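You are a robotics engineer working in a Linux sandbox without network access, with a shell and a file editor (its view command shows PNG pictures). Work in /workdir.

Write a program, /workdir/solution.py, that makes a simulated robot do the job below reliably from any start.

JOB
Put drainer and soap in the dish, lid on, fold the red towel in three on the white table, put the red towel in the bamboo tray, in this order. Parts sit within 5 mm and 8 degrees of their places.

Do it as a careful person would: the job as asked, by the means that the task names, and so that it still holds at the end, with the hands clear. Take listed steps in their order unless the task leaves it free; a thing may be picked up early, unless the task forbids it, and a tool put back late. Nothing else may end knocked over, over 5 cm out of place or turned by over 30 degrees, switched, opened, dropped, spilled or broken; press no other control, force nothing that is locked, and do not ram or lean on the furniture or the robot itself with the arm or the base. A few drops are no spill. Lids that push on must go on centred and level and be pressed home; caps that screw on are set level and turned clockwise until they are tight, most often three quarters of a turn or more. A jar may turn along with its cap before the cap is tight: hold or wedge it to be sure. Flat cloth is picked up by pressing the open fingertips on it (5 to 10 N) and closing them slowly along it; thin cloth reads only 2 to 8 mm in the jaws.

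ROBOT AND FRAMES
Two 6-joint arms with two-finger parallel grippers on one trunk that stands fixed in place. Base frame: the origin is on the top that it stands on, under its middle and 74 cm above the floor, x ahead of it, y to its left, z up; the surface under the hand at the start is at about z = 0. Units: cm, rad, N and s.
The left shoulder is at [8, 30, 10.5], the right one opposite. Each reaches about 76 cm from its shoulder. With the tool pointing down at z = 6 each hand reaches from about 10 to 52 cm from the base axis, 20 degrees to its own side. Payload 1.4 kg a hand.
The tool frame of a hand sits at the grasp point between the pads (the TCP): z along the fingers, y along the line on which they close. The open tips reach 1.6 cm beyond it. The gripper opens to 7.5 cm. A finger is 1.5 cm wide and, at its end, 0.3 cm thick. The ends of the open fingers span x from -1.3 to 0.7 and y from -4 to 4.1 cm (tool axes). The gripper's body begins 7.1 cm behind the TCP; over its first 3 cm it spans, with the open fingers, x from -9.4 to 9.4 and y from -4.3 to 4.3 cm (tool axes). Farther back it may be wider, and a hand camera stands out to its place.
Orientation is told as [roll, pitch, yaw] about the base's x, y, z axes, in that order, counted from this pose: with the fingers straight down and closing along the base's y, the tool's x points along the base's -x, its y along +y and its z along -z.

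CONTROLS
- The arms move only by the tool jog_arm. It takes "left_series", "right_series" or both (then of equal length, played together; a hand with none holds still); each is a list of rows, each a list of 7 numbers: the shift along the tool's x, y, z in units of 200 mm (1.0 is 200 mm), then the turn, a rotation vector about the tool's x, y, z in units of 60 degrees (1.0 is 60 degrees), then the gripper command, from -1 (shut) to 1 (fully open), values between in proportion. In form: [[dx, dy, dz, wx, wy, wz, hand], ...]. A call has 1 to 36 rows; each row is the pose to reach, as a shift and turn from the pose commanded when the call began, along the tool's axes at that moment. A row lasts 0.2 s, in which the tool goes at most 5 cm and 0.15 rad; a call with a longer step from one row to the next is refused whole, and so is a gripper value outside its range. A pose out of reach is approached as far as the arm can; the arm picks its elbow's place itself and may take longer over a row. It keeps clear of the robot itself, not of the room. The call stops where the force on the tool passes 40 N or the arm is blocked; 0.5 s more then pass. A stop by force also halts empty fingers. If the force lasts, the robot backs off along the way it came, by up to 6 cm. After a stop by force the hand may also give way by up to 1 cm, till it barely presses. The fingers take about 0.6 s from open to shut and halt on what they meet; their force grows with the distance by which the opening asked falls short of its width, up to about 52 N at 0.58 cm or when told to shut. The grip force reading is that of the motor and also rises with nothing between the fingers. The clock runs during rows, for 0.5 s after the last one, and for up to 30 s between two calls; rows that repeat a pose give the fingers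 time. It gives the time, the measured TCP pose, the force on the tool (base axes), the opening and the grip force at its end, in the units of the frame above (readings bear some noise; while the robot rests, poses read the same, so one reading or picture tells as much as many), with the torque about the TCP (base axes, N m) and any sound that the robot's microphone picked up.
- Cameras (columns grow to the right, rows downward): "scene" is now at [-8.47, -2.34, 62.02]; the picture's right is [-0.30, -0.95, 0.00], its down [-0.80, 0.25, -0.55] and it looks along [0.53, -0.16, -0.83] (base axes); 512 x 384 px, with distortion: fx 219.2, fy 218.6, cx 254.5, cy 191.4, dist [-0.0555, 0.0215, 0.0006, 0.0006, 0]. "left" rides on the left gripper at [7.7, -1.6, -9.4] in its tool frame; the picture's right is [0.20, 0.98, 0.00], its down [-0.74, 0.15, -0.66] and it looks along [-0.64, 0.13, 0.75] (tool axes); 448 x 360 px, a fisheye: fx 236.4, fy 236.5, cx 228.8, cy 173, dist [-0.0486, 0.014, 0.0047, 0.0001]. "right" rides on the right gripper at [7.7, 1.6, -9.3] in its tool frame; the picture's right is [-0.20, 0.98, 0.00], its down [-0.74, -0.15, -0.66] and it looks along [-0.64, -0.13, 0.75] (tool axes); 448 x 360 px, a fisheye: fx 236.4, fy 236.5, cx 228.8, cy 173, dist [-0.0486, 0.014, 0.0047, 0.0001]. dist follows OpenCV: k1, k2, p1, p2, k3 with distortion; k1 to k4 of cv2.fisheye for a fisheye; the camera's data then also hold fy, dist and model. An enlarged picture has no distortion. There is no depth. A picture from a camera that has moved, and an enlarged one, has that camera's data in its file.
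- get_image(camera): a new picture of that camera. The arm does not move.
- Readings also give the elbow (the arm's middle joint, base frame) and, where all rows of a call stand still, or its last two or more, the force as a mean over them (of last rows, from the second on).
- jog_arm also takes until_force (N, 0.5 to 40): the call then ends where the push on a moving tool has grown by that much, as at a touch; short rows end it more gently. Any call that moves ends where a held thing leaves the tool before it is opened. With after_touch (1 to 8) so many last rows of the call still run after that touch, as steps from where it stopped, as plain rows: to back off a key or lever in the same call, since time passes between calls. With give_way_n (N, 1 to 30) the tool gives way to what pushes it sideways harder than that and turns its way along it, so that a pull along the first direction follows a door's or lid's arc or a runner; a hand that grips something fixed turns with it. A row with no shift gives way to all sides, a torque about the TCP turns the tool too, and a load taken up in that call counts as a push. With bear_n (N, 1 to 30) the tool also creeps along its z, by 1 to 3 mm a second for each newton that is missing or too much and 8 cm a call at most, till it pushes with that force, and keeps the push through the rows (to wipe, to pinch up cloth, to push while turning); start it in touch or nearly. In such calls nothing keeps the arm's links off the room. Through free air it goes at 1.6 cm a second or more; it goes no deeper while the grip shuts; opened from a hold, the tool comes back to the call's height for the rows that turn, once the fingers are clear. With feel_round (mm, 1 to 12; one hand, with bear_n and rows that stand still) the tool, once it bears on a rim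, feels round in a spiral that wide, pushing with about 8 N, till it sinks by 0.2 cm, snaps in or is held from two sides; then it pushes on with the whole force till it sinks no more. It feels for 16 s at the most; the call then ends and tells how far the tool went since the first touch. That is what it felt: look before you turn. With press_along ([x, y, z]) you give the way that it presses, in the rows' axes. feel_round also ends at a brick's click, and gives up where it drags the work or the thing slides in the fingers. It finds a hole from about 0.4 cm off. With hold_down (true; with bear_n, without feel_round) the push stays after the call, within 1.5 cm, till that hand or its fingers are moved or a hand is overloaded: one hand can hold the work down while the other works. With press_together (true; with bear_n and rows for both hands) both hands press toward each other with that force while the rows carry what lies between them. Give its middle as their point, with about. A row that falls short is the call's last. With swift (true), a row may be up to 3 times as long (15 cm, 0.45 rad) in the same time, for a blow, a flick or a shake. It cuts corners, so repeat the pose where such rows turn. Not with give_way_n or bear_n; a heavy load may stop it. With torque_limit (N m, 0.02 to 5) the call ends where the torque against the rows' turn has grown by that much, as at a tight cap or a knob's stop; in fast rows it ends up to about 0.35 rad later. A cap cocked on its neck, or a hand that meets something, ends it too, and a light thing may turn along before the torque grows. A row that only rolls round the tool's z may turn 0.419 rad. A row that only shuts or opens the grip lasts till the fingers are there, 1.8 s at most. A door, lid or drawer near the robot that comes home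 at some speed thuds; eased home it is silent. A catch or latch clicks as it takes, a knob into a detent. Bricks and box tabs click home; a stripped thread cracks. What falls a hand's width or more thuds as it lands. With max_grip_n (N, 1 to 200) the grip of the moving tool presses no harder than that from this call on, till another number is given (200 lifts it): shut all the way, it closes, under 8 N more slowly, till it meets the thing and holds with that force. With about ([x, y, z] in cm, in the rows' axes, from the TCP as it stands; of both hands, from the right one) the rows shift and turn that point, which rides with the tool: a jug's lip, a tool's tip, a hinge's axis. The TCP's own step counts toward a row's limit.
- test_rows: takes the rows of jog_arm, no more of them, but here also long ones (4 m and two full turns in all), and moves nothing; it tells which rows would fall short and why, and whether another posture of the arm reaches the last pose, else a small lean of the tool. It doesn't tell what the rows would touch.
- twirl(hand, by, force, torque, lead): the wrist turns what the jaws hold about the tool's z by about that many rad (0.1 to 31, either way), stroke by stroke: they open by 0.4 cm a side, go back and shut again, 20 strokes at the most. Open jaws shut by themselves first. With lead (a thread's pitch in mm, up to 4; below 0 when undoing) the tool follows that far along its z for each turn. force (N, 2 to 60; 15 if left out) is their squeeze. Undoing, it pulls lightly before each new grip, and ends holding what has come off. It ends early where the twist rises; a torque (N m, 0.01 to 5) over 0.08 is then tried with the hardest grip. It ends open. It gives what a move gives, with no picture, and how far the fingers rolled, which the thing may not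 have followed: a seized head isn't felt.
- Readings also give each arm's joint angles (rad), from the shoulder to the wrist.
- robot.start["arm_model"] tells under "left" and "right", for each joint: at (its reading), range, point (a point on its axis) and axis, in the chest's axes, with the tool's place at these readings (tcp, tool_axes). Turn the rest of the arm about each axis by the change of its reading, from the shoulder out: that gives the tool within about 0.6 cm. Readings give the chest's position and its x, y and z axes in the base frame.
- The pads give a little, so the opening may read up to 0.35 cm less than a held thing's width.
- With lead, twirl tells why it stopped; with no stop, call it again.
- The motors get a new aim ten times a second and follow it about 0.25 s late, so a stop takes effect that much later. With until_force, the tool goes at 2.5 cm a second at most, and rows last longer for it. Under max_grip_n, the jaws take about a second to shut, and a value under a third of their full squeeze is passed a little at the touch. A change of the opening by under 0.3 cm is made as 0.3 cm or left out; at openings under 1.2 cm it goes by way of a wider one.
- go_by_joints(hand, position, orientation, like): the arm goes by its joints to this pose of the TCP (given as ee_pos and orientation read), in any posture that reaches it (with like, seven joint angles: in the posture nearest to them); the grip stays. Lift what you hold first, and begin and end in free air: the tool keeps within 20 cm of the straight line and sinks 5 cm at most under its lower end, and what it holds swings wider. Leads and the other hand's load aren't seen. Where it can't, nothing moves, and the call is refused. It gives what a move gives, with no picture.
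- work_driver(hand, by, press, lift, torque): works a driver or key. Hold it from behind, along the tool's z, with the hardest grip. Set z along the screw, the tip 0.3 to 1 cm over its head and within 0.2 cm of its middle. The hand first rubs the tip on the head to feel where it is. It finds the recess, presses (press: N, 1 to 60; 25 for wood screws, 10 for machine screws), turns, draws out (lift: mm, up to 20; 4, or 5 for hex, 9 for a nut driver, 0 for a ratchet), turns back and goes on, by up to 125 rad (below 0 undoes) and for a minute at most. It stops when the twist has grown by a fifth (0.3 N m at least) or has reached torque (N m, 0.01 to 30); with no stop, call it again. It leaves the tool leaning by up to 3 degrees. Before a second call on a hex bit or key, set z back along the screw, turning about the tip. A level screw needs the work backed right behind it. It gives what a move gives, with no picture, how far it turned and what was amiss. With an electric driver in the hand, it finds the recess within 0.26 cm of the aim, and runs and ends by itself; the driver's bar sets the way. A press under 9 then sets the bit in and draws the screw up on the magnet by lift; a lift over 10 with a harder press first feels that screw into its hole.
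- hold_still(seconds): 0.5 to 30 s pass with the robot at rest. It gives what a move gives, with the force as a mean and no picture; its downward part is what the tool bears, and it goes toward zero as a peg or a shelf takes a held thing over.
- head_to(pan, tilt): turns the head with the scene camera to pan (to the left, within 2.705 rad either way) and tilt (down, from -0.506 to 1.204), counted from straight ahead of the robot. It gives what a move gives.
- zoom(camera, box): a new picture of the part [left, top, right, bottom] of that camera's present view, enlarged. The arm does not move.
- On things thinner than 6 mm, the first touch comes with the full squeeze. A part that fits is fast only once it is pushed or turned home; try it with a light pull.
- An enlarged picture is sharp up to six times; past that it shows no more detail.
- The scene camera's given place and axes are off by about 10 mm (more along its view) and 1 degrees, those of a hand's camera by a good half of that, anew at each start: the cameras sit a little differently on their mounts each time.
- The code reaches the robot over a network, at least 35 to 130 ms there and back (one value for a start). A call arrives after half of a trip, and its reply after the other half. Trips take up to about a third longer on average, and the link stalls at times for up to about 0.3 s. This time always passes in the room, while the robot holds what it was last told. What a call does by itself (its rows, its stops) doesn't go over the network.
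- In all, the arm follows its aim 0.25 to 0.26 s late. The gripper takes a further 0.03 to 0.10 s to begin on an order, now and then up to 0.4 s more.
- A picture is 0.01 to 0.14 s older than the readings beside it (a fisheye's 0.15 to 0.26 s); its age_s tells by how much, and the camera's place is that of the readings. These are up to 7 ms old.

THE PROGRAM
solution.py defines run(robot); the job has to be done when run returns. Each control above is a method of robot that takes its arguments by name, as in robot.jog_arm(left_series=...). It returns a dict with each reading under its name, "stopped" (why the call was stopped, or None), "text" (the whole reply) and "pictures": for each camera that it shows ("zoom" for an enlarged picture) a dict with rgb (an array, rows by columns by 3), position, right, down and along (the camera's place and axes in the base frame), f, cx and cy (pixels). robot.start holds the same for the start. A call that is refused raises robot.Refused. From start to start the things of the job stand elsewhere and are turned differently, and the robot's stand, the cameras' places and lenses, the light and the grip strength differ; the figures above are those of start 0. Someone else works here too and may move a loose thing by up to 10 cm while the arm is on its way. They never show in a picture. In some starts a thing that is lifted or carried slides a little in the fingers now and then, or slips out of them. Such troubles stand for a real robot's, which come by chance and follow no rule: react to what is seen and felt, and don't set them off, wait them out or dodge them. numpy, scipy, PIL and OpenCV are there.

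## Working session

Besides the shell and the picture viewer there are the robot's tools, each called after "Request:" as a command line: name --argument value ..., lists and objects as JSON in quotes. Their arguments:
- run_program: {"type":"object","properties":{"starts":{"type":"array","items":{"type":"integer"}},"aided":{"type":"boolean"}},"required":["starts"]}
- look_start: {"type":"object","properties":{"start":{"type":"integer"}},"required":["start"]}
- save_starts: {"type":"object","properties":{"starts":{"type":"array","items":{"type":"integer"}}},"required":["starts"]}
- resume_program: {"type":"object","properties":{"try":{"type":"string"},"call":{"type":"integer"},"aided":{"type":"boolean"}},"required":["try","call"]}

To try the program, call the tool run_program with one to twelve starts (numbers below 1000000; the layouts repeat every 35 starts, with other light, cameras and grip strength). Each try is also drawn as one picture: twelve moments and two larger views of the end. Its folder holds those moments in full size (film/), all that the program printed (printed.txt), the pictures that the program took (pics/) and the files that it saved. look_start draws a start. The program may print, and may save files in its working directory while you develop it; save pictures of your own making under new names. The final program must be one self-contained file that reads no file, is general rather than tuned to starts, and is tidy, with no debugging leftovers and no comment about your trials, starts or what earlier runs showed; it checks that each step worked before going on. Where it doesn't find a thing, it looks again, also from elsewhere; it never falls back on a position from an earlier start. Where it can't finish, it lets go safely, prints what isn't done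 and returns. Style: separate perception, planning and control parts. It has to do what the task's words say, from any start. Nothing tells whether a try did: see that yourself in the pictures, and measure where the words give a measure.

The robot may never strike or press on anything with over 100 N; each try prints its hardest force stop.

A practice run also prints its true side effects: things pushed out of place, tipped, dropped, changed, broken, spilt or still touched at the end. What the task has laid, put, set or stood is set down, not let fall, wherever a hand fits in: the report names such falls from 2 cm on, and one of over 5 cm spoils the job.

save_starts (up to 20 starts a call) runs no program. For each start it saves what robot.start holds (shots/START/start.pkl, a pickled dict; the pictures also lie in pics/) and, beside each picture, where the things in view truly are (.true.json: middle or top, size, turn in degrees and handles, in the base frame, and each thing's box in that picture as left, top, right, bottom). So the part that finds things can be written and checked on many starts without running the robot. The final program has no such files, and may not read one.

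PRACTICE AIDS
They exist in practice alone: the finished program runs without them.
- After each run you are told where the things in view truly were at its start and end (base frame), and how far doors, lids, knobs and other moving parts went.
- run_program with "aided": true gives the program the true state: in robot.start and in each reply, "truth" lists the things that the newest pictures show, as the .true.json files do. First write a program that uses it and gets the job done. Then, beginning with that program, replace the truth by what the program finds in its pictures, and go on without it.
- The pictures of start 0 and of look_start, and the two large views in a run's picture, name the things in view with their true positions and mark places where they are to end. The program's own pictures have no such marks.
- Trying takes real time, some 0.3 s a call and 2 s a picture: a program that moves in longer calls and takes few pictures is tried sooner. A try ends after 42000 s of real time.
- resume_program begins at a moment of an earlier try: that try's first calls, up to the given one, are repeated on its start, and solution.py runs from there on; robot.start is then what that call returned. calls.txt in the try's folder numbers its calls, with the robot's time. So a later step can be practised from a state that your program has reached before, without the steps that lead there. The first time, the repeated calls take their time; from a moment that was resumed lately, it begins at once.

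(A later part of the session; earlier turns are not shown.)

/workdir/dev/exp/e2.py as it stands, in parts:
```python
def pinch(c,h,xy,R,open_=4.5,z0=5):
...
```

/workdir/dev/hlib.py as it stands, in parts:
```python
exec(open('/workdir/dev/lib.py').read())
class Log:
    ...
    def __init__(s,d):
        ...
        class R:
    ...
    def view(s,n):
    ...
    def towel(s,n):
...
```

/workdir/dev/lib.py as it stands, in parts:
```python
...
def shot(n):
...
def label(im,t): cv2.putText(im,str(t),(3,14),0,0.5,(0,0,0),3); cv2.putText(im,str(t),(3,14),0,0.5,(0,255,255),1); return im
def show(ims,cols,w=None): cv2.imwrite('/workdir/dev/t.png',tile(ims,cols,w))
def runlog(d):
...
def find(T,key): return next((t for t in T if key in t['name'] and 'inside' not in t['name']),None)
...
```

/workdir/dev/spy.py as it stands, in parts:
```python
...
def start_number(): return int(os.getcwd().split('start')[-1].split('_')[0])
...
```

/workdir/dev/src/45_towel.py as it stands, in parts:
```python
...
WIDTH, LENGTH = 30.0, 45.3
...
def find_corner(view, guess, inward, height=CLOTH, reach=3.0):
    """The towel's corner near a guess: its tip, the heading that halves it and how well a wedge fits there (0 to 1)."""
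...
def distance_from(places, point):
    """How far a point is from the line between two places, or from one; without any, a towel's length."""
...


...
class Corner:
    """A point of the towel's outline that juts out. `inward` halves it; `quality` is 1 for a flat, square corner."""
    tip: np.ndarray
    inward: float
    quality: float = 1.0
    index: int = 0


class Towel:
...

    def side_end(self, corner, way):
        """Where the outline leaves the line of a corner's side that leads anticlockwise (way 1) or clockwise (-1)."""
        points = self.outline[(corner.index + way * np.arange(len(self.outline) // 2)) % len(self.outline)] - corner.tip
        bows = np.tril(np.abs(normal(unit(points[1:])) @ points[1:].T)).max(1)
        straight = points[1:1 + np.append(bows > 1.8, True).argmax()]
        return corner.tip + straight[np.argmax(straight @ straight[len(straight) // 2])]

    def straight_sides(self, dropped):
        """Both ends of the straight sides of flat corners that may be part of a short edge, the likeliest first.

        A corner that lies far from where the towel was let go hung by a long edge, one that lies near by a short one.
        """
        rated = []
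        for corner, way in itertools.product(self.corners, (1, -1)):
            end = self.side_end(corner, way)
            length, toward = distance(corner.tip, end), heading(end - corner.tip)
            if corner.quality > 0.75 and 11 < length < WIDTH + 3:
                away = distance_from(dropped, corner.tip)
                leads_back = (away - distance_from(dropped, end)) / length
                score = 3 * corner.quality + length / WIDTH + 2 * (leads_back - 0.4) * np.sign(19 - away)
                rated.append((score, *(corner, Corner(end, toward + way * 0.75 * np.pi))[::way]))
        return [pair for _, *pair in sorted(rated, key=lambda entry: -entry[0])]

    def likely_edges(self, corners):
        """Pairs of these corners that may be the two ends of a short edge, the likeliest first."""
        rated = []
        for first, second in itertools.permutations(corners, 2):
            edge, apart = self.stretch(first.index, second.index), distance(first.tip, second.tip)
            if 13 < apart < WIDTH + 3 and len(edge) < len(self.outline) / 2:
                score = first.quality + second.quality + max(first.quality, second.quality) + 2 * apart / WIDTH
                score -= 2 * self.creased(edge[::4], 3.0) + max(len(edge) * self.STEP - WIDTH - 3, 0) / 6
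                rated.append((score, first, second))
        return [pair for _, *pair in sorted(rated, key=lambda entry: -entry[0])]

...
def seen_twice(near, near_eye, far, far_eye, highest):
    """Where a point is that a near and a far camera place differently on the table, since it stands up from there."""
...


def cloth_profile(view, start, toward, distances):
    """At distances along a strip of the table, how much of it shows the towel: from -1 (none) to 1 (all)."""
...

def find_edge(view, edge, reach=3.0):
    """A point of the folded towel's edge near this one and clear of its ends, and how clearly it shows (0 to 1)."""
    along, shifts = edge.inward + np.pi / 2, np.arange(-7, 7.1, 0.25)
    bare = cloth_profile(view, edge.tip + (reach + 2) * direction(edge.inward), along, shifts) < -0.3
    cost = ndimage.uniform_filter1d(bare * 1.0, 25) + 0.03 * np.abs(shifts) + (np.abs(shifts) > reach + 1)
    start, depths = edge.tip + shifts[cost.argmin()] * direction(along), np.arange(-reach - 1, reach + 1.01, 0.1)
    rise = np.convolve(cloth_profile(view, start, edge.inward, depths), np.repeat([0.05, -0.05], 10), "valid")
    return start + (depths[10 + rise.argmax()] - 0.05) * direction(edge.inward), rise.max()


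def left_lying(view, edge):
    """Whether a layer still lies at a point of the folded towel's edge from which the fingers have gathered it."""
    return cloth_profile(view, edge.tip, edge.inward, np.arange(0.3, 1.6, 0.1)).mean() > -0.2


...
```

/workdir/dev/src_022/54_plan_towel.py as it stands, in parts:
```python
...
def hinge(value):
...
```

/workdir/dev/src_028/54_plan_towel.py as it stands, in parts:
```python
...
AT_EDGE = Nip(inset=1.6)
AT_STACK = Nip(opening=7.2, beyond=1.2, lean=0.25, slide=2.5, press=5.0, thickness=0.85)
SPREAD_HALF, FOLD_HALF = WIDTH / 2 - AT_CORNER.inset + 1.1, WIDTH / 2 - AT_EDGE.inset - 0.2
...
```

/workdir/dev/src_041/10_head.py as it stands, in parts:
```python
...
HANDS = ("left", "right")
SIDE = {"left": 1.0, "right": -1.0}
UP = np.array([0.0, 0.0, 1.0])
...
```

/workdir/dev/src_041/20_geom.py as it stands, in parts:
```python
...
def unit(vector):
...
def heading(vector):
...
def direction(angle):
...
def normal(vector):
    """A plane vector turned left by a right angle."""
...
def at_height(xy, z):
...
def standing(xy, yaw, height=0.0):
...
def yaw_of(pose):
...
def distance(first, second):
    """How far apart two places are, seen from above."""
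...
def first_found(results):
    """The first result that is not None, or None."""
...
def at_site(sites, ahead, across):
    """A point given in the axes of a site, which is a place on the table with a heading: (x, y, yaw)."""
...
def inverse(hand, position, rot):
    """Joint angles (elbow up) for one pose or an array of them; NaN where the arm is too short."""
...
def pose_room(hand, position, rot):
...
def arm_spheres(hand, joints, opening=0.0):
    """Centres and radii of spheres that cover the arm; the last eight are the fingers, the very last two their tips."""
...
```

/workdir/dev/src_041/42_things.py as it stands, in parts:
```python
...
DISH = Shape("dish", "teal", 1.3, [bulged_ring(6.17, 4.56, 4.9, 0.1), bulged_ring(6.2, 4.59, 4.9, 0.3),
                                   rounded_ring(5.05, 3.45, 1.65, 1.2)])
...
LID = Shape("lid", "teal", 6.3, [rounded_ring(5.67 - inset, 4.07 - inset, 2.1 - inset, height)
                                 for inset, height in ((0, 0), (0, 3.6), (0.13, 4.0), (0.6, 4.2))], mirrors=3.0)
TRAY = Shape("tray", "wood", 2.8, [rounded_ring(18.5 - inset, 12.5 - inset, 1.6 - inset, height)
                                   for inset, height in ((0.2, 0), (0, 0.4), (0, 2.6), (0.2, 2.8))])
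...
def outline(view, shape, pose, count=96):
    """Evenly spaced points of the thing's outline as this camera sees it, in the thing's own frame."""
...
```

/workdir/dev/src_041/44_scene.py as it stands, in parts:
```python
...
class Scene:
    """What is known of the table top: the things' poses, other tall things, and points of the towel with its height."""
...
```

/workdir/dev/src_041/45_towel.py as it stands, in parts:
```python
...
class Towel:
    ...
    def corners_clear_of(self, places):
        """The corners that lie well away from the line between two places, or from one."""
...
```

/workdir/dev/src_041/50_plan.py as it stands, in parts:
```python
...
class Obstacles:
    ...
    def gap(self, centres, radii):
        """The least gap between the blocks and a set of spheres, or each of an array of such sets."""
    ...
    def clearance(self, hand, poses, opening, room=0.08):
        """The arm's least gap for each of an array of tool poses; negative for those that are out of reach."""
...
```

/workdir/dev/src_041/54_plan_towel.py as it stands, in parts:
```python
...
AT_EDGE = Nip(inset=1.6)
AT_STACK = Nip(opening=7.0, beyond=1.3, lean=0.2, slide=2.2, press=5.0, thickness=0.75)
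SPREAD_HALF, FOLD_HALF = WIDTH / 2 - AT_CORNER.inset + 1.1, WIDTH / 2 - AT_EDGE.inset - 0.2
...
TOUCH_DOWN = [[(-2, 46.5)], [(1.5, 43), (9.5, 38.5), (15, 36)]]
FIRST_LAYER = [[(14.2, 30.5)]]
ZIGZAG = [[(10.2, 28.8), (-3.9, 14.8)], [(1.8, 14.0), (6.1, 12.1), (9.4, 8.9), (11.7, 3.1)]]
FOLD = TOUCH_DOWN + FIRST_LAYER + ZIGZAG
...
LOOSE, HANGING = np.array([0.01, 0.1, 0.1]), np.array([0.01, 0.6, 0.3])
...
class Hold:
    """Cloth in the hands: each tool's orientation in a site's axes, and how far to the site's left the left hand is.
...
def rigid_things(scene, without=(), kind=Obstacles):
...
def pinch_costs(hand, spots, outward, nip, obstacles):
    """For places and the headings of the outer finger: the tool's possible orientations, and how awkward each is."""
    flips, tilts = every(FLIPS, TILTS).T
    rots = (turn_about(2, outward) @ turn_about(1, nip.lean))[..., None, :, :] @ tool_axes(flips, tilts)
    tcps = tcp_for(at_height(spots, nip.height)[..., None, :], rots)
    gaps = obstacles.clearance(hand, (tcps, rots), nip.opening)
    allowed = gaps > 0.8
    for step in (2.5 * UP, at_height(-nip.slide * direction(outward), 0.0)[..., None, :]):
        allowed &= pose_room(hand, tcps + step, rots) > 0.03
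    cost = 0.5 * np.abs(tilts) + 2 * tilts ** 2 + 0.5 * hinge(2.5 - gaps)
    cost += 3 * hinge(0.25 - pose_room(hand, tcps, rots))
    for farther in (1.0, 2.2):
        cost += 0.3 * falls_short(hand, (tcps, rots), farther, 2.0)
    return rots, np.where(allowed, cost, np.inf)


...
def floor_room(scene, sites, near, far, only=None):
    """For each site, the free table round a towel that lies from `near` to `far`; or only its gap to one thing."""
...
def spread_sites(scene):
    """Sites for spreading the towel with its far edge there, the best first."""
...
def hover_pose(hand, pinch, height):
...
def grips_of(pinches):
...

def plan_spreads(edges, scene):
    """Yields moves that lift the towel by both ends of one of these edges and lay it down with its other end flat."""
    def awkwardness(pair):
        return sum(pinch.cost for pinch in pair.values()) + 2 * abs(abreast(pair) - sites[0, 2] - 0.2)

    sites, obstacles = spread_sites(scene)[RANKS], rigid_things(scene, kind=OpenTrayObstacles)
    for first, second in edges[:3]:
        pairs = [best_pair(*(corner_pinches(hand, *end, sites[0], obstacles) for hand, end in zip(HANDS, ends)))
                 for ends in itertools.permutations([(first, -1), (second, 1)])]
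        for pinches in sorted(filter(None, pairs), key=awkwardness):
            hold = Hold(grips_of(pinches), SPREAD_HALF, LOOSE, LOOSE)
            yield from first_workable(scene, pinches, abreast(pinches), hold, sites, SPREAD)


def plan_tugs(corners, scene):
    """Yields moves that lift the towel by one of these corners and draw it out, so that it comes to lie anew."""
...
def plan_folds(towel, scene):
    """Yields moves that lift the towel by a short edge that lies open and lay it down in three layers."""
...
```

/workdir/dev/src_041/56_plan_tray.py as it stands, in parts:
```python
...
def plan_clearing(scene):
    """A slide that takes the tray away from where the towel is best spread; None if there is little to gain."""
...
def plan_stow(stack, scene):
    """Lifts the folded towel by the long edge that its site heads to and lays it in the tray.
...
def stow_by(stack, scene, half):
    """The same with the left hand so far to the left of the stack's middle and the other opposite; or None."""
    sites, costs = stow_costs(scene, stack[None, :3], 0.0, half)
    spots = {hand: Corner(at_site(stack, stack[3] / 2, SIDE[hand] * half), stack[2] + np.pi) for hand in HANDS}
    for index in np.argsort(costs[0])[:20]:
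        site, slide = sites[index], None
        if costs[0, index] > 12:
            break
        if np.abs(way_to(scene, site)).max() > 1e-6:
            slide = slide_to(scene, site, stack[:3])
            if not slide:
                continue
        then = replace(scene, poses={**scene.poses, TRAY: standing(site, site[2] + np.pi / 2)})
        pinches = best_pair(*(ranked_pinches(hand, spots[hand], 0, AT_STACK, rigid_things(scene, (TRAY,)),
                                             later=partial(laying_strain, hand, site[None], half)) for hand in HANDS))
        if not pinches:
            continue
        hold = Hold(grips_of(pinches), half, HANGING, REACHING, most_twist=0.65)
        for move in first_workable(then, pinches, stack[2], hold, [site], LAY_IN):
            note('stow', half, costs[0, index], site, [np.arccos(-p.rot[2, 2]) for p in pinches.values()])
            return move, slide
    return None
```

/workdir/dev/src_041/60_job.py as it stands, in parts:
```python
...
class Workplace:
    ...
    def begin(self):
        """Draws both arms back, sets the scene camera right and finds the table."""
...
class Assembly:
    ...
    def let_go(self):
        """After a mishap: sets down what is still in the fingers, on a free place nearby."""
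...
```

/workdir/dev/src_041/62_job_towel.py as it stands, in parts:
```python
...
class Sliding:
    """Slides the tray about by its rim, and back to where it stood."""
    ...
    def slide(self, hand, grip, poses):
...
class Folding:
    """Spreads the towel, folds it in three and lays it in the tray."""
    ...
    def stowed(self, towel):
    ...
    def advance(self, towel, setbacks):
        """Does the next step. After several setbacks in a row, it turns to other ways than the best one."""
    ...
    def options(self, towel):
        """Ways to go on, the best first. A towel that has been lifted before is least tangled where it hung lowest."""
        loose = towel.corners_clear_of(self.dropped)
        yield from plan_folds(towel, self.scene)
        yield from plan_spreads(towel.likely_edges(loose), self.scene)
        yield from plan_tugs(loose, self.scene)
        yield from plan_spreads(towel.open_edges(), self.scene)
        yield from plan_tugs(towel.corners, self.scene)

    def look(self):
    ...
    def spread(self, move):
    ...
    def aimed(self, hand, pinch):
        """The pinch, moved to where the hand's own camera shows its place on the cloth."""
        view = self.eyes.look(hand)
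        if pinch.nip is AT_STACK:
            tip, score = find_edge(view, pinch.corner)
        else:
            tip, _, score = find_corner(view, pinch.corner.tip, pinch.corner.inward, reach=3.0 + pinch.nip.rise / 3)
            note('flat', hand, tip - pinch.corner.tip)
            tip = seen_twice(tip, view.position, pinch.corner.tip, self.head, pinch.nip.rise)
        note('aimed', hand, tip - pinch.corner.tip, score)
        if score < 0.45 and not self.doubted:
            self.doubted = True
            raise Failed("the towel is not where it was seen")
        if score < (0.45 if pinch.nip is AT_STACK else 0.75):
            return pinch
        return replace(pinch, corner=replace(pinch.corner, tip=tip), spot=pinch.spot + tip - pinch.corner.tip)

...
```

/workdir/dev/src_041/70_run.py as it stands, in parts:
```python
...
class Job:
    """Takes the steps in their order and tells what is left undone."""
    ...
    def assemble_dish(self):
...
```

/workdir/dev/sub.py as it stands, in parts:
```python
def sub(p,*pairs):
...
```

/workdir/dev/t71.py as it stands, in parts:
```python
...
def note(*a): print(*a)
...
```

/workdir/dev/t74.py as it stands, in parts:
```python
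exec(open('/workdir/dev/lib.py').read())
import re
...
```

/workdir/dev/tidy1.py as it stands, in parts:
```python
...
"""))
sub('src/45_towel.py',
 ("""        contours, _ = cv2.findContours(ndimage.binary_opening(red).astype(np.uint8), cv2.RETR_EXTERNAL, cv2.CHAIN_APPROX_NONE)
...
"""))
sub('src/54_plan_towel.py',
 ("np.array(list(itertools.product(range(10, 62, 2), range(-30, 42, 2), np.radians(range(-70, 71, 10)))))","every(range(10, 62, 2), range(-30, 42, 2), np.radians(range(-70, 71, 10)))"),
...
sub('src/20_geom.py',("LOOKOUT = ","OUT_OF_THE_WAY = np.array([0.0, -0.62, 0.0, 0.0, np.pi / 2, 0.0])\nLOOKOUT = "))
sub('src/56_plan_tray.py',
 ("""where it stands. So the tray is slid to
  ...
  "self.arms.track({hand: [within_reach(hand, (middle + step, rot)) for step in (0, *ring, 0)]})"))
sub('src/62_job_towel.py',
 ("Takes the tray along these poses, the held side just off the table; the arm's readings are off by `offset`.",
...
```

```bash
cd /workdir/dev; cat > s1.py <<'E'
from sub import sub
import re
s=open('src/45_towel.py').read()
a=s.index('    def side_end('); b=s.index('    def likely_edges(')
s=s[:a]+'''    def side_end(self, corner, way):
        """The other end of the straight side that leads from a corner anticlockwise (way 1) or clockwise (-1)."""
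        points = self.outline[(corner.index + way * np.arange(1, len(self.outline) // 2)) % len(self.outline)]
        offsets = points - corner.tip
        count = np.append(np.tril(np.abs(normal(unit(offsets)) @ offsets.T)).max(1) > 1.8, True).argmax()
        ends = [other for other in self.corners if distance(points[count // 2:count], other.tip).min() < 0.1]
        last = max(count - 5, 0)
        on_edge = Corner(points[last], heading(offsets[last]) + way * 0.75 * np.pi, quality=0.0, juts=False)
        return max(ends, key=lambda end: distance(end.tip, corner.tip), default=on_edge)

    def straight_sides(self, dropped):
        """Both ends of the straight sides of flat corners that may be part of a short edge, the likeliest first.

        A corner that lies far from where the towel was let go hung by a long edge, one that lies near by a short one.
        """
        rated = []
        for corner, way in itertools.product([corner for corner in self.corners if corner.quality > 0.75], (1, -1)):
            end = self.side_end(corner, way)
            length, away = distance(corner.tip, end.tip), distance_from(dropped, corner.tip)
            if 11 < length < WIDTH + 3:
                lengthwise = abs(away - distance_from(dropped, end.tip)) / length
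                score = 3 * corner.quality + end.quality + length / WIDTH + 2 * (lengthwise - 0.4) * np.sign(13 - away)
                rated.append((score, *(corner, end)[::way]))
        return [pair for _, *pair in sorted(rated, key=lambda entry: -entry[0])]

'''+s[b:]
a=s.index('def find_edge('); b=s.index('def left_lying(')
s=s[:a]+'''def clear_of_ends(view, point, inward):
    """The nearest point along the folded towel's edge that is not close to one of its ends."""
    along, shifts = inward + np.pi / 2, np.arange(-7, 7.1, 0.25)
    bare = cloth_profile(view, point + 5 * direction(inward), along, shifts) < -0.3
    cost = ndimage.uniform_filter1d(bare * 1.0, 25) + 0.03 * np.abs(shifts) + (np.abs(shifts) > 4)
    return point + shifts[cost.argmin()] * direction(along)


def find_edge(view, guess, inward):
    """The point of the towel's edge near a guess, and how clearly it shows (0 to 1)."""
    depths = np.arange(-4, 4.01, 0.1)
    rise = np.convolve(cloth_profile(view, guess, inward, depths), np.repeat([0.05, -0.05], 10), "valid")
    return guess + (depths[10 + rise.argmax()] - 0.05) * direction(inward), rise.max()


'''+s[b:]
open('src/45_towel.py','w').write(s)
sub('src/45_towel.py',
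('''    """A point of the towel's outline that juts out. `inward` halves it; `quality` is 1 for a flat, square corner."""''',
 '''    """A point of the towel's outline. `inward` halves its angle; `quality` is 1 for a flat, square corner.

    One that does not jut out is a point of an edge that stands in for a corner.
    """'''),
('''    index: int = 0
''','''    index: int = 0
    juts: bool = True
'''))
sub('src/56_plan_tray.py',
('''    spots = {hand: Corner(at_site(stack, stack[3] / 2, SIDE[hand] * half), stack[2] + np.pi) for hand in HANDS}''',
 '''    spots = {hand: Corner(at_site(stack, stack[3] / 2, SIDE[hand] * half), stack[2] + np.pi, juts=False)
             for hand in HANDS}'''))
sub('src/62_job_towel.py',
('''        loose = towel.corners_clear_of(self.dropped)
        yield from plan_folds(towel, self.scene)
''','''        loose = [corner for corner in towel.corners if distance_from(self.dropped, corner.tip) > 12]
        yield from plan_folds(towel, self.scene)
        if self.dropped:
            yield from plan_spreads(towel.straight_sides(self.dropped), self.scene, slack=2.0)
'''),
('''        view = self.eyes.look(hand)
        if pinch.nip is AT_STACK:
            tip, score = find_edge(view, pinch.corner)
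        else:
            tip, _, score = find_corner(view, pinch.corner.tip, pinch.corner.inward, reach=3.0 + pinch.nip.rise / 3)
            note('flat', hand, tip - pinch.corner.tip)
            tip = seen_twice(tip, view.position, pinch.corner.tip, self.head, pinch.nip.rise)
        note('aimed', hand, tip - pinch.corner.tip, score)
''','''        view, corner, inward = self.eyes.look(hand), pinch.corner, pinch.outward + np.pi
        if corner.juts:
            tip, _, score = find_corner(view, corner.tip, corner.inward, reach=3.0 + pinch.nip.rise / 3)
            note('flat', hand, tip - corner.tip)
            tip = seen_twice(tip, view.position, corner.tip, self.head, pinch.nip.rise)
        else:
            guess = clear_of_ends(view, corner.tip, inward) if pinch.nip is AT_STACK else corner.tip
            tip, score = find_edge(view, guess, inward)
        note('aimed', hand, tip - corner.tip, score)
'''),
('''        if score < (0.45 if pinch.nip is AT_STACK else 0.75):
            return pinch
        return replace(pinch, corner=replace(pinch.corner, tip=tip), spot=pinch.spot + tip - pinch.corner.tip)''',
'''        if score < (0.75 if corner.juts else 0.45):
            return pinch
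        return replace(pinch, corner=replace(corner, tip=tip), spot=pinch.spot + tip - corner.tip)'''))
sub('src/54_plan_towel.py',
('''def plan_spreads(edges, scene):
    """Yields moves that lift the towel by both ends of one of these edges and lay it down with its other end flat."""
''','''def plan_spreads(edges, scene, slack=np.inf):
    """Yields moves that lift the towel by both ends of one of these edges and lay it down with its other end flat.

    Each hand draws the edge out by `slack` at the most.
    """
'''),
('''            hold = Hold(grips_of(pinches), SPREAD_HALF, LOOSE, LOOSE)
''','''            half = min(distance(*(pinch.spot for pinch in pinches.values())) / 2 + slack, SPREAD_HALF)
            hold = Hold(grips_of(pinches), half, LOOSE, LOOSE)
'''),
('''    gaps = obstacles.clearance(hand, (tcps, rots), nip.opening)
    allowed = gaps > 0.8
    for step in (2.5 * UP, at_height(-nip.slide * direction(outward), 0.0)[..., None, :]):
        allowed &= pose_room(hand, tcps + step, rots) > 0.03
''','''    gaps = obstacles.clearance(hand, (tcps, rots), nip.opening)
    if nip.slide:
        slid = tcps + at_height(-nip.slide * direction(outward), 0.0)[..., None, :]
        gaps = np.minimum(gaps, obstacles.clearance(hand, (slid, rots), nip.opening, room=0.03))
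    allowed = (gaps > 0.8) & (pose_room(hand, tcps + 2.5 * UP, rots) > 0.03)
'''))
E
python3 s1.py; grep -n "ARM_SPHERES = " -A16 src/20_geom.py; ls ../runs/041_start577/film | head -20; grep -n "fold site\|touch down\| stow " ../runs/041_start57[47]/out.txt | cut -c1-160
```

```text
22:ARM_SPHERES = np.array([
23-    [0, 0, 0, 2, 6], [0, 0, 0, 6, 5.9], [0, 1.9, 0, 9.1, 5.9], [0, 0, 7, 0, 3], [0, 1.3, -7.7, 1.1, 4.7],
24-    [1, 0, 0, 5.5, 4.8], [1, 0, 0, 14, 3.6], [1, 0, 0, 21, 4.4], [1, 0, 0, 26.4, 5],
25-    [2, -3, -1.5, 6, 4.3], [2, -2.1, 0.5, 12, 3], [2, -2, 0.5, 17, 2.8], [2, -1.8, 0.5, 22, 2.6],
26-    [3, -0.6, -1, -0.4, 3.5], [3, -0.6, -1, 5.6, 3], [3, -7.4, 0, 7.2, 3.1],
27-    [4, -4.4, 0, -14.3, 3.2], [4, -4.4, 0, -10, 3.2], [4, -8.4, 4, -8.5, 2], [4, -8.4, -4, -8.5, 2],
28-    [4, -0.8, 3.3, -8.3, 1.9], [4, -0.8, -3.3, -8.3, 1.9], [4, 3.5, -0.8, -10.5, 1.3], [4, 7.9, -1.7, -10.5, 2.2]])
29-LINK = ARM_SPHERES[:, 0].astype(int)
30-RADII = ARM_SPHERES[:, 4]
31-OWN_BODY = np.flatnonzero((LINK == 0) | ((LINK == 1) & (ARM_SPHERES[:, 3] < 18)))
32-OWN_HAND = np.flatnonzero(LINK >= 3)
33-
34-
35-def turn_about(axis, angle):
36-    """Rotation matrices about a base axis (0, 1, 2) for an angle or an array of them."""
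37-    angle = np.asarray(angle, float)
38-    first, second = (axis + 1) % 3, (axis + 2) % 3
00_0s.png
01_29s.png
02_54s.png
03_79s.png
04_110s.png
05_140s.png
06_201s.png
07_238s.png
08_276s.png
09_285s.png
10_306s.png
11_307s.png
../runs/041_start574/out.txt:117:117 133s/371 fold site [26.0,24.0,-0.17] 2.85
../runs/041_start574/out.txt:128:129 168s/489 touch down 4.90 4.47
../runs/041_start574/out.txt:133:142 190s/565 stow -11.50 4.32 [57.95,16.92,3.03] [0.20,0.28]
../runs/041_start574/out.txt:141:161 216s/614 stow -11.50 1.48 [60.43,17.05,2.99] [0.20,0.28]
../runs/041_start577/out.txt:156:154 165s/518 fold site [24.0,-10.0,0.7] 2.51
../runs/041_start577/out.txt:167:166 201s/633 touch down 3.33 3.24
../runs/041_start577/out.txt:172:179 224s/717 stow -11.50 3.22 [39.71,18.85,4.09] [0.28,0.20]
../runs/041_start577/out.txt:180:198 247s/759 stow -11.50 0.60 [39.45,17.99,4.07] [0.22,0.22]
```

```bash
cd /workdir/dev; grep -l "fold_sites\|plan_fold" t*.py; cat t71.py; ls -t t*.py | head -30 | tr '\n' ' '; cat $(ls -t $(grep -l "fold_sites\|plan_fold" t*.py) | head -1)
```

```text
t22.py
t57.py
exec(open('/workdir/dev/hlib.py').read())
L=Log('037_start567'); sc=Scene(L.table); sc.poses={TRAY:standing((39.46,40.45),4.54-np.pi/2),LID:standing((39.5,-22.2),np.radians(24)),DISH:standing((39.5,-22.2),np.radians(24))}
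t=L.towel(158); m,a,_,w=t.box(); stack=np.array([*m,a+np.pi/2,w-.5]); print(stack); sc.cloth=cloth_points(L.view(157),L.table)
S,C=stow_costs(sc,stack[None,:3],0.0); c0=berths(sc,4000)[1]
for i in np.argsort(C[0])[:5]:
    p=tray_path(sc,S[i],stack[:3]); print(S[i],C[0,i].round(2),c0[i].round(2),'gap',stack_gap(stack[None,:3],S[i:i+1]),'room',tray_room(sc,S[i:i+1]),p is not None,p is not None and len((plan_slide(sc,p) or [[]])[-1]))
import time
def note(*a): print(*a)
t0=time.time(); plan_stow(stack,sc); print(len(S),time.time()-t0)
t81.py t80.py t79.py t78.py t77.py t76.py t75.py t74.py t73.py t72.py t71.py t70.py t69.py t68.py t66.py t67.py t65.py t57.py t64.py t63.py t62.py t61.py t60.py t59.py t58.py t56.py t55.py t54.py t53.py tidy1.py exec(open('/workdir/dev/hlib.py').read())
L=Log('036_start551'); sc=Scene(L.table); sc.poses={TRAY:standing((70.5,52),np.radians(40)),LID:standing((27.1,7.1),np.radians(-35)),DISH:standing((27.1,7.1),np.radians(-35))}
t=L.towel(129); ob=rigid_things(sc)
for right,left in t.open_edges():
    edge=site_between(left.tip,right.tip); print(left.tip,right.tip,edge)
    corners = replace(left, inward=edge[2] - 0.75 * np.pi), replace(right, inward=edge[2] + 0.75 * np.pi)
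    o=[ranked_pinches(h,c,SIDE[h],AT_EDGE,ob) for h,c in zip(HANDS,corners)]; print([len(x) for x in o],[x[0].cost for x in o if x])
    p=best_pair(*o)
    if p:
        hold=Hold(grips_of(p),FOLD_HALF,HANGING,LANDING); S=fold_sites(sc,hold.grips,at_site(edge,-22,0)); print(S[RANKS])
        print([bool(list(first_workable(sc,p,edge[2],hold,[s],FOLD))) for s in S[RANKS]])
t=L.towel(208); m,a,_,w=t.box(); stack=np.array([*m,a+np.pi/2,w-.5]); print(stack)
S,C=stow_costs(sc,stack[None,:3],0.0); print(np.sort(C[0])[:5],S[np.argsort(C[0])[:3]])
for h in HANDS:
  for half in (-11.5,-13):
    spot=at_site(stack,stack[3]/2-AT_STACK.depth,SIDE[h]*half); print(h,spot,distance(spot,arm_base(h)),pinch_costs(h,spot,stack[2],AT_STACK,rigid_things(sc,(TRAY,)))[1].min(),pinch_costs(h,spot,stack[2],AT_STACK,rigid_things(sc,(TRAY,LID,DISH)))[1].min())
import time
def note(*a): print(*a)
t0=time.time(); plan_stow(stack,sc); print(time.time()-t0)
t0=time.time(); print(cost_after_fold(sc,np.array([[26,30,-.17],[28.9,34.75,-.32]]),0.5),time.time()-t0)
```

```bash
cd /workdir/dev; ls ../shots | sort -n | tr '\n' ' '; cat > t82.py <<'E'
exec(open('/workdir/dev/lib.py').read())
def scene_of(n):
    T=shot(n)['truth']; P=lambda t:standing(np.array(t.get('centre',t.get('top')))[:2],np.radians(t['yaw']))
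    tb=find(T,'table'); sc=Scene(P(tb)); d=P(find(T,'dish')); tr=P(find(T,'tray') or next(t for t in T if 'tray' in t['name']))
    sc.poses={TRAY:standing(tr[0][:2],yaw_of(tr)+np.pi/2),LID:d,DISH:d}; return sc
class FT:
    def __init__(s,site): s.e=[(Corner(at_site(site,0,-15),0),Corner(at_site(site,0,15),0))]
    def open_edges(s): return s.e
rng=np.random.default_rng(0)
for n in map(int,sys.argv[1:]):
    try: sc=scene_of(n)
    except Exception as e: print(n,'no truth',e); continue
    sl=plan_clearing(sc)
    if sl: sc.poses[TRAY]=sl[2][-1]
    site=spread_sites(sc)[0]; mv=next(plan_folds(FT(site),sc),None)
    if mv is None: print(n,'NO FOLD'); continue
    O=rigid_things(sc,(TRAY,)); O.blocks=O.blocks[:-1]; s=f'{n} fold {mv.site} room {floor_room(sc,mv.site[None],0,17,DISH)[0]:.1f} gaps'
    rng=np.random.default_rng(n)
    for k in range(3):
        st=np.array([*at_site(mv.site,8.5,0),mv.site[2]+np.pi,17.0]); st[:3]+=rng.normal(size=3)*[1.3,1.3,0.05]
        try: m,slide=plan_stow(st,sc)
        except Failed: s+=' FAIL'; continue
        g=min(O.gap(*[x[7:] for x in arm_spheres(h,inverse(h,*hover_pose(h,replace(p,spot=p.spot-f*2.2*direction(p.outward)),0.7)),7.0)]) for h,p in m.pinches.items() for f in (0,1))
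        s+=f' {g:.1f}({m.hold.half})'
    print(s,flush=True)
E
(SRC=src_041 python3 t82.py $(seq 0 2 34) > /tmp/a.txt 2>&1 & SRC=src_041 python3 t82.py $(seq 1 2 34) > /tmp/b.txt 2>&1; wait); sort -n /tmp/a.txt /tmp/b.txt | tee /tmp/old.txt
```

```text
0 1 2 3 4 5 6 7 8 9 10 11 12 13 14 15 16 17 18 19 20 21 22 23 24 25 26 27 28 29 30 31 32 33 34 35 36 37 38 39 0 fold [ 30.   -10.     0.17] room 4.0 gaps 2.7(-11.5) 2.5(-11.5) 2.3(-11.5)
1 fold [26.  8.  0.] room 2.5 gaps 4.1(-11.5) 4.9(-11.5) 4.3(-11.5)
2 fold [26.   8.  -0.7] room 4.2 gaps 6.7(-11.5) 8.1(-11.5) 6.5(-11.5)
3 fold [34.    4.   -0.17] room 3.9 gaps 2.0(-11.5) 2.1(-11.5) 2.8(-11.5)
4 fold [32. -4.  0.] room 1.6 gaps 2.0(-11.5) 2.7(-11.5) 2.4(-11.5)
5 fold [34.   -8.    0.17] room 7.3 gaps 4.1(-11.5) 4.5(-11.5) 4.7(-11.5)
6 fold [26.   6.  -0.7] room 3.0 gaps 14.1(-11.5) 9.1(-11.5) 10.5(-11.5)
7 fold [22.  -6.   0.7] room 2.8 gaps 2.7(-11.5) 2.7(-11.5) 2.7(-11.5)
8 fold [28. -8.  0.] room 5.5 gaps 8.2(-11.5) 5.7(-11.5) 7.0(-11.5)
9 fold [22.   6.  -0.7] room 4.9 gaps 16.8(-11.5) 14.8(-11.5) 14.7(-11.5)
10 fold [30.   -8.    0.17] room 7.1 gaps 9.7(-11.5) 7.3(-11.5) 6.6(-11.5)
11 fold [32.    0.   -0.17] room 3.2 gaps 3.2(-11.5) 4.0(-11.5) 2.8(-11.5)
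12 fold [32.    4.   -0.17] room 3.2 gaps 1.3(-11.5) 2.6(-11.5) 1.7(-11.5)
13 fold [18.   2.  -0.7] room 3.5 gaps 8.7(-11.5) 14.0(-11.5) 10.8(-11.5)
14 fold [24.   24.   -0.17] room 4.4 gaps 5.0(-11.5) 5.8(-11.5) 5.5(-11.5)
15 fold [24.   26.   -0.35] room 2.8 gaps 10.4(-11.5) 11.0(-11.5) 12.4(-11.5)
16 fold [30.   -8.    0.17] room 4.1 gaps 9.6(-11.5) 9.6(-11.5) 10.3(-11.5)
17 fold [28.   -6.    0.17] room 1.6 gaps 5.2(-11.5) 3.6(-11.5) 4.5(-11.5)
18 fold [30.    2.   -0.35] room 5.7 gaps 6.5(-11.5) 4.4(-11.5) 6.3(-11.5)
19 fold [ 28.   -10.     0.17] room 4.5 gaps 11.1(-11.5) 11.8(-11.5) 8.8(-11.5)
20 fold [30. -6.  0.] room 2.2 gaps 1.4(-11.5) 1.5(-11.5) 3.1(-11.5)
21 fold [30.   -8.    0.17] room 19.9 gaps 13.1(-11.5) 13.7(-11.5) 11.1(-11.5)
22 fold [ 28.   -10.     0.17] room 2.8 gaps 4.7(-11.5) 6.3(-11.5) 3.9(-11.5)
23 fold [ 30. -12.   0.] room 13.8 gaps 8.0(-11.5) 9.4(-11.5) 8.2(-11.5)
24 fold [ 30.   -10.     0.17] room 19.5 gaps 13.3(-11.5) 12.5(-11.5) 10.8(-11.5)
25 fold [ 28.   -10.     0.17] room 2.7 gaps 4.4(-11.5) 4.9(-11.5) 2.9(-11.5)
26 fold [36.  2.  0.] room 2.6 gaps FAIL 7.5(-11.5) 3.3(-11.5)
27 fold [30.   -8.    0.17] room 13.7 gaps 8.0(-11.5) 9.0(-11.5) 9.1(-11.5)
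28 fold [26.    4.   -0.17] room 4.9 gaps 2.7(-11.5) 2.0(-11.5) 2.5(-11.5)
29 fold [24.   4.  -0.7] room 4.6 gaps 14.5(-11.5) 14.3(-11.5) 13.3(-11.5)
30 fold [32.   -8.    0.17] room 8.5 gaps 3.8(-11.5) 3.4(-11.5) 4.1(-11.5)
31 fold [22.   16.   -0.52] room 7.9 gaps 5.9(-11.5) 6.7(-11.5) 2.8(-11.5)
32 fold [32.   -4.    0.17] room 4.4 gaps 2.5(-11.5) 2.2(-11.5) 2.8(-11.5)
33 fold [30.    2.   -0.17] room 3.5 gaps 11.5(-11.5) 12.1(-11.5) 11.1(-11.5)
34 fold [28.   -8.    0.17] room 7.6 gaps 2.5(-11.5) 3.2(-11.5) 3.0(-11.5)
```

```bash
cd /workdir/dev; python3 - <<'E'
from sub import sub
sub('src/54_plan_towel.py',
('''2 * tilts ** 2 + 0.5 * hinge(2.5 - gaps)''','''2 * tilts ** 2 + 0.25 * hinge(4 - gaps) + 0.6 * hinge(2.5 - gaps)'''))
E
(python3 t82.py $(seq 0 2 34) > /tmp/a.txt 2>&1 & python3 t82.py $(seq 1 2 34) > /tmp/b.txt 2>&1; wait); sort -n /tmp/a.txt /tmp/b.txt > /tmp/new.txt; diff /tmp/old.txt /tmp/new.txt | grep '^>' | sed 's/(-11.5)//g'
```

```text
> 0 fold [ 30.   -10.     0.17] room 4.0 gaps 4.1 3.9 3.7
> 3 fold [34.    4.   -0.17] room 3.9 gaps 3.8 3.2 2.8
> 4 fold [32. -4.  0.] room 1.6 gaps 3.1 2.7 2.4
> 7 fold [34.  2.  0.] room 3.4 gaps 4.1 4.2 4.4
> 12 fold [32.    4.   -0.17] room 3.2 gaps 3.9 2.6 3.5
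> 13 fold [20.   6.  -0.7] room 4.5 gaps 10.5 14.8 12.7
> 15 fold [24.   24.   -0.17] room 4.0 gaps 8.1 8.0 10.5
> 17 fold [ 22.   -10.     0.52] room 3.8 gaps 4.5 4.2 4.3
> 20 fold [30. -6.  0.] room 2.2 gaps 2.8 4.2 4.3
> 25 fold [ 28.   -10.     0.17] room 2.7 gaps 4.4 4.9 4.1
> 28 fold [26.    4.   -0.17] room 4.9 gaps 4.0 3.5 3.9
> 30 fold [32.   -8.    0.17] room 8.5 gaps 3.8 4.4 4.1
> 31 fold [22.   16.   -0.52] room 7.9 gaps 5.9 6.7 4.2
> 32 fold [32.   -4.    0.17] room 4.4 gaps 2.5 3.4 2.8
> 34 fold [28.   -8.    0.17] room 7.6 gaps 3.9 4.5 4.3
```

```bash
cd /workdir/dev; cat > t83.py <<'E'
exec(open('lib.py').read())
ims=[]
for a in sys.argv[2:]:
    d=f'{sys.argv[1]}_start{a[:-1]}'; h={'l':'left','r':'right'}[a[-1]]
    out=open(f'/workdir/runs/{d}/out.txt').read().split('\n'); st,log=runlog(d)
    n=int([l for l in out if f' aimed {h}' in l][-1].split()[0])
    for e in [e for e in log[n-1:] if e[1]=='get_image' and e[2]['camera']==h][:2]:
        ims.append(label(cv2.resize(np.ascontiguousarray(e[3]['pictures'][h]['rgb'][40:240,70:370,::-1]),None,fx=1.5,fy=1.5),f'{a} {e[0]}'))
show(ims,4,450)
E
python3 t83.py 041 573r 573l 569l 569r 568l 568r
```

```text
(no output)
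```

View /workdir/dev/t.png

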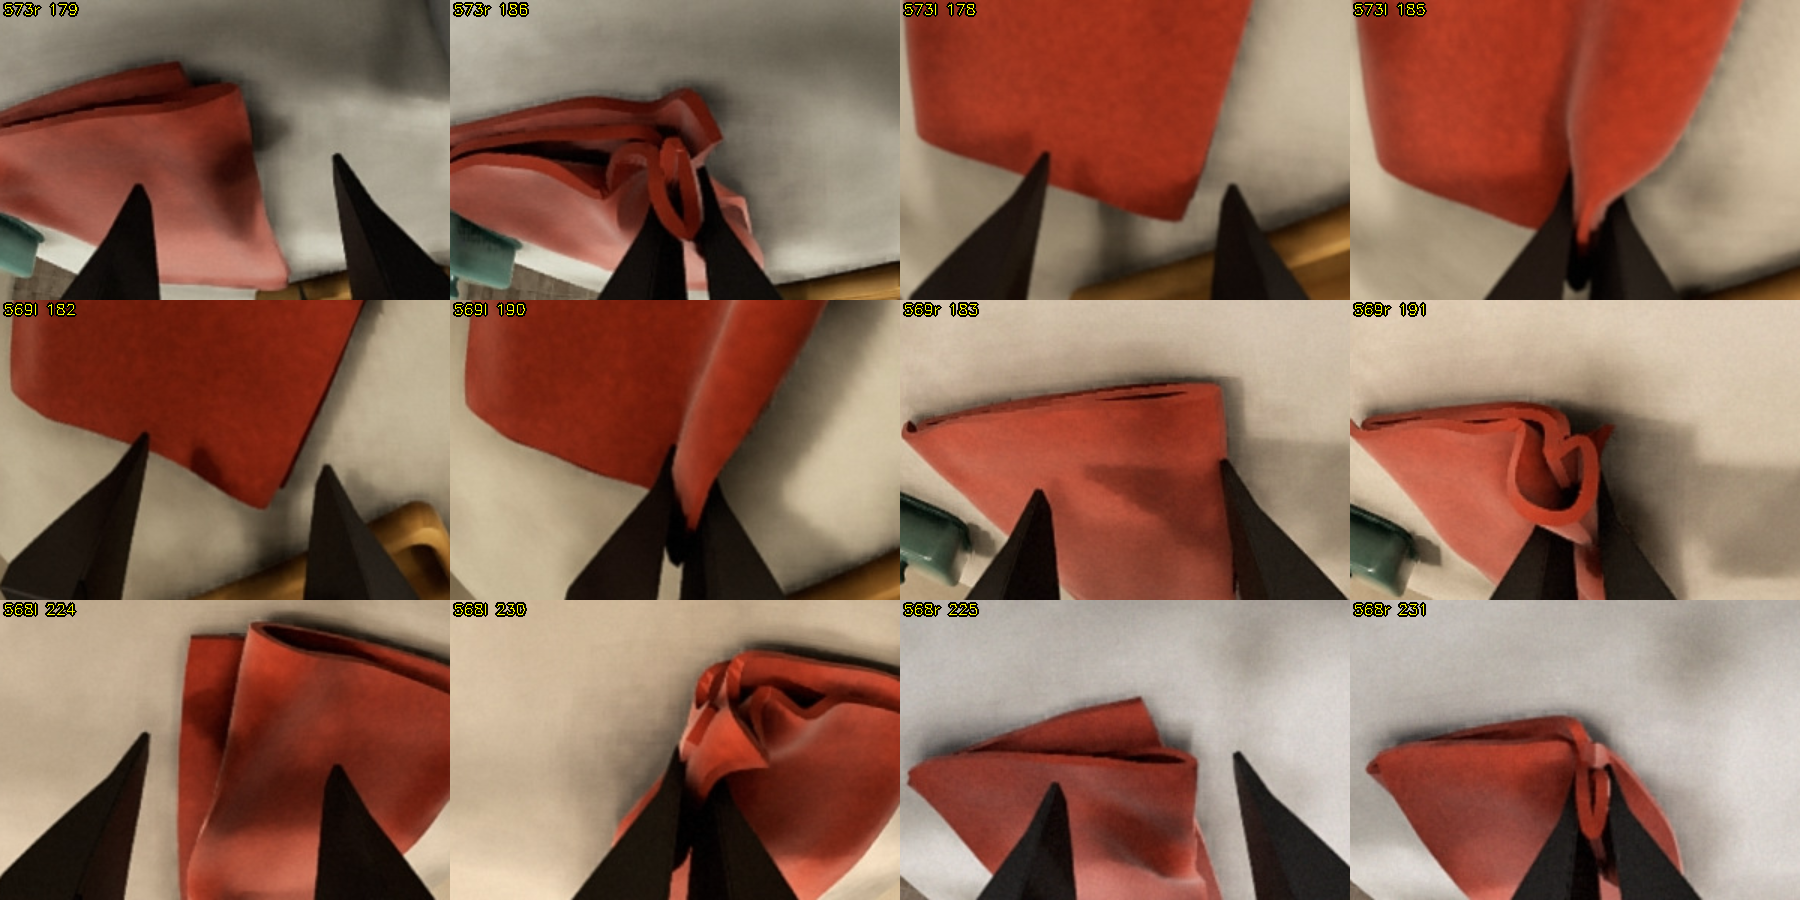

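```bash
cd /workdir/dev; python3 - <<'E'
from sub import sub
sub('src/54_plan_towel.py',
('''FIRST_LAYER = [[(14.2, 30.5)]]
ZIGZAG = [[(10.2, 28.8), (-3.9, 14.8)], [(1.8, 14.0), (6.1, 12.1), (9.4, 8.9), (11.7, 3.1)]]''',
'''FIRST_LAYER = [[(14.5, 30.2)]]
ZIGZAG = [[(10.5, 28.5), (-3.4, 14.65)], [(2.3, 13.85), (6.55, 12.0), (9.8, 8.8), (12.05, 3.1)]]'''),
('slide=2.2,','slide=2.5,'))
E
cat > exp/p5.py <<'E'
def keep_hands(*a): pass
def keep_scene(*a): pass
def keep_fit(*a): pass
@guarded
def run(robot):
    J = Job(robot); J.place.begin(); J.assemble_dish(); F = Folding(J.place, Sliding(J.place)); r = np.random.default_rng(start_number())
    towel = F.look(); slide = plan_clearing(F.scene)
    if slide: F.sliding.slide(*slide); towel = F.look()
    edges = towel.likely_edges(towel.corners)[1:] if start_number() % 2 else []
    move = first_found(itertools.chain(plan_spreads(edges, F.scene), plan_tugs(towel.corners, F.scene)))
    try: F.spread(move)
    except Failed as e: note('failed', e); F.let_go()
    setbacks = 0
    for k in range(14):
        try:
            towel = F.look()
            if F.stowed(towel): return note('STOWED after', k)
            if k >= 8 and F.folded is None and not towel.open_edges(): return note('GAVE UP')
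            F.advance(towel, setbacks); setbacks = 0
        except Failed as e: note('failed', e); F.let_go(); setbacks += 1
E
bash mk.sh p5
```

```text
(no output)
```

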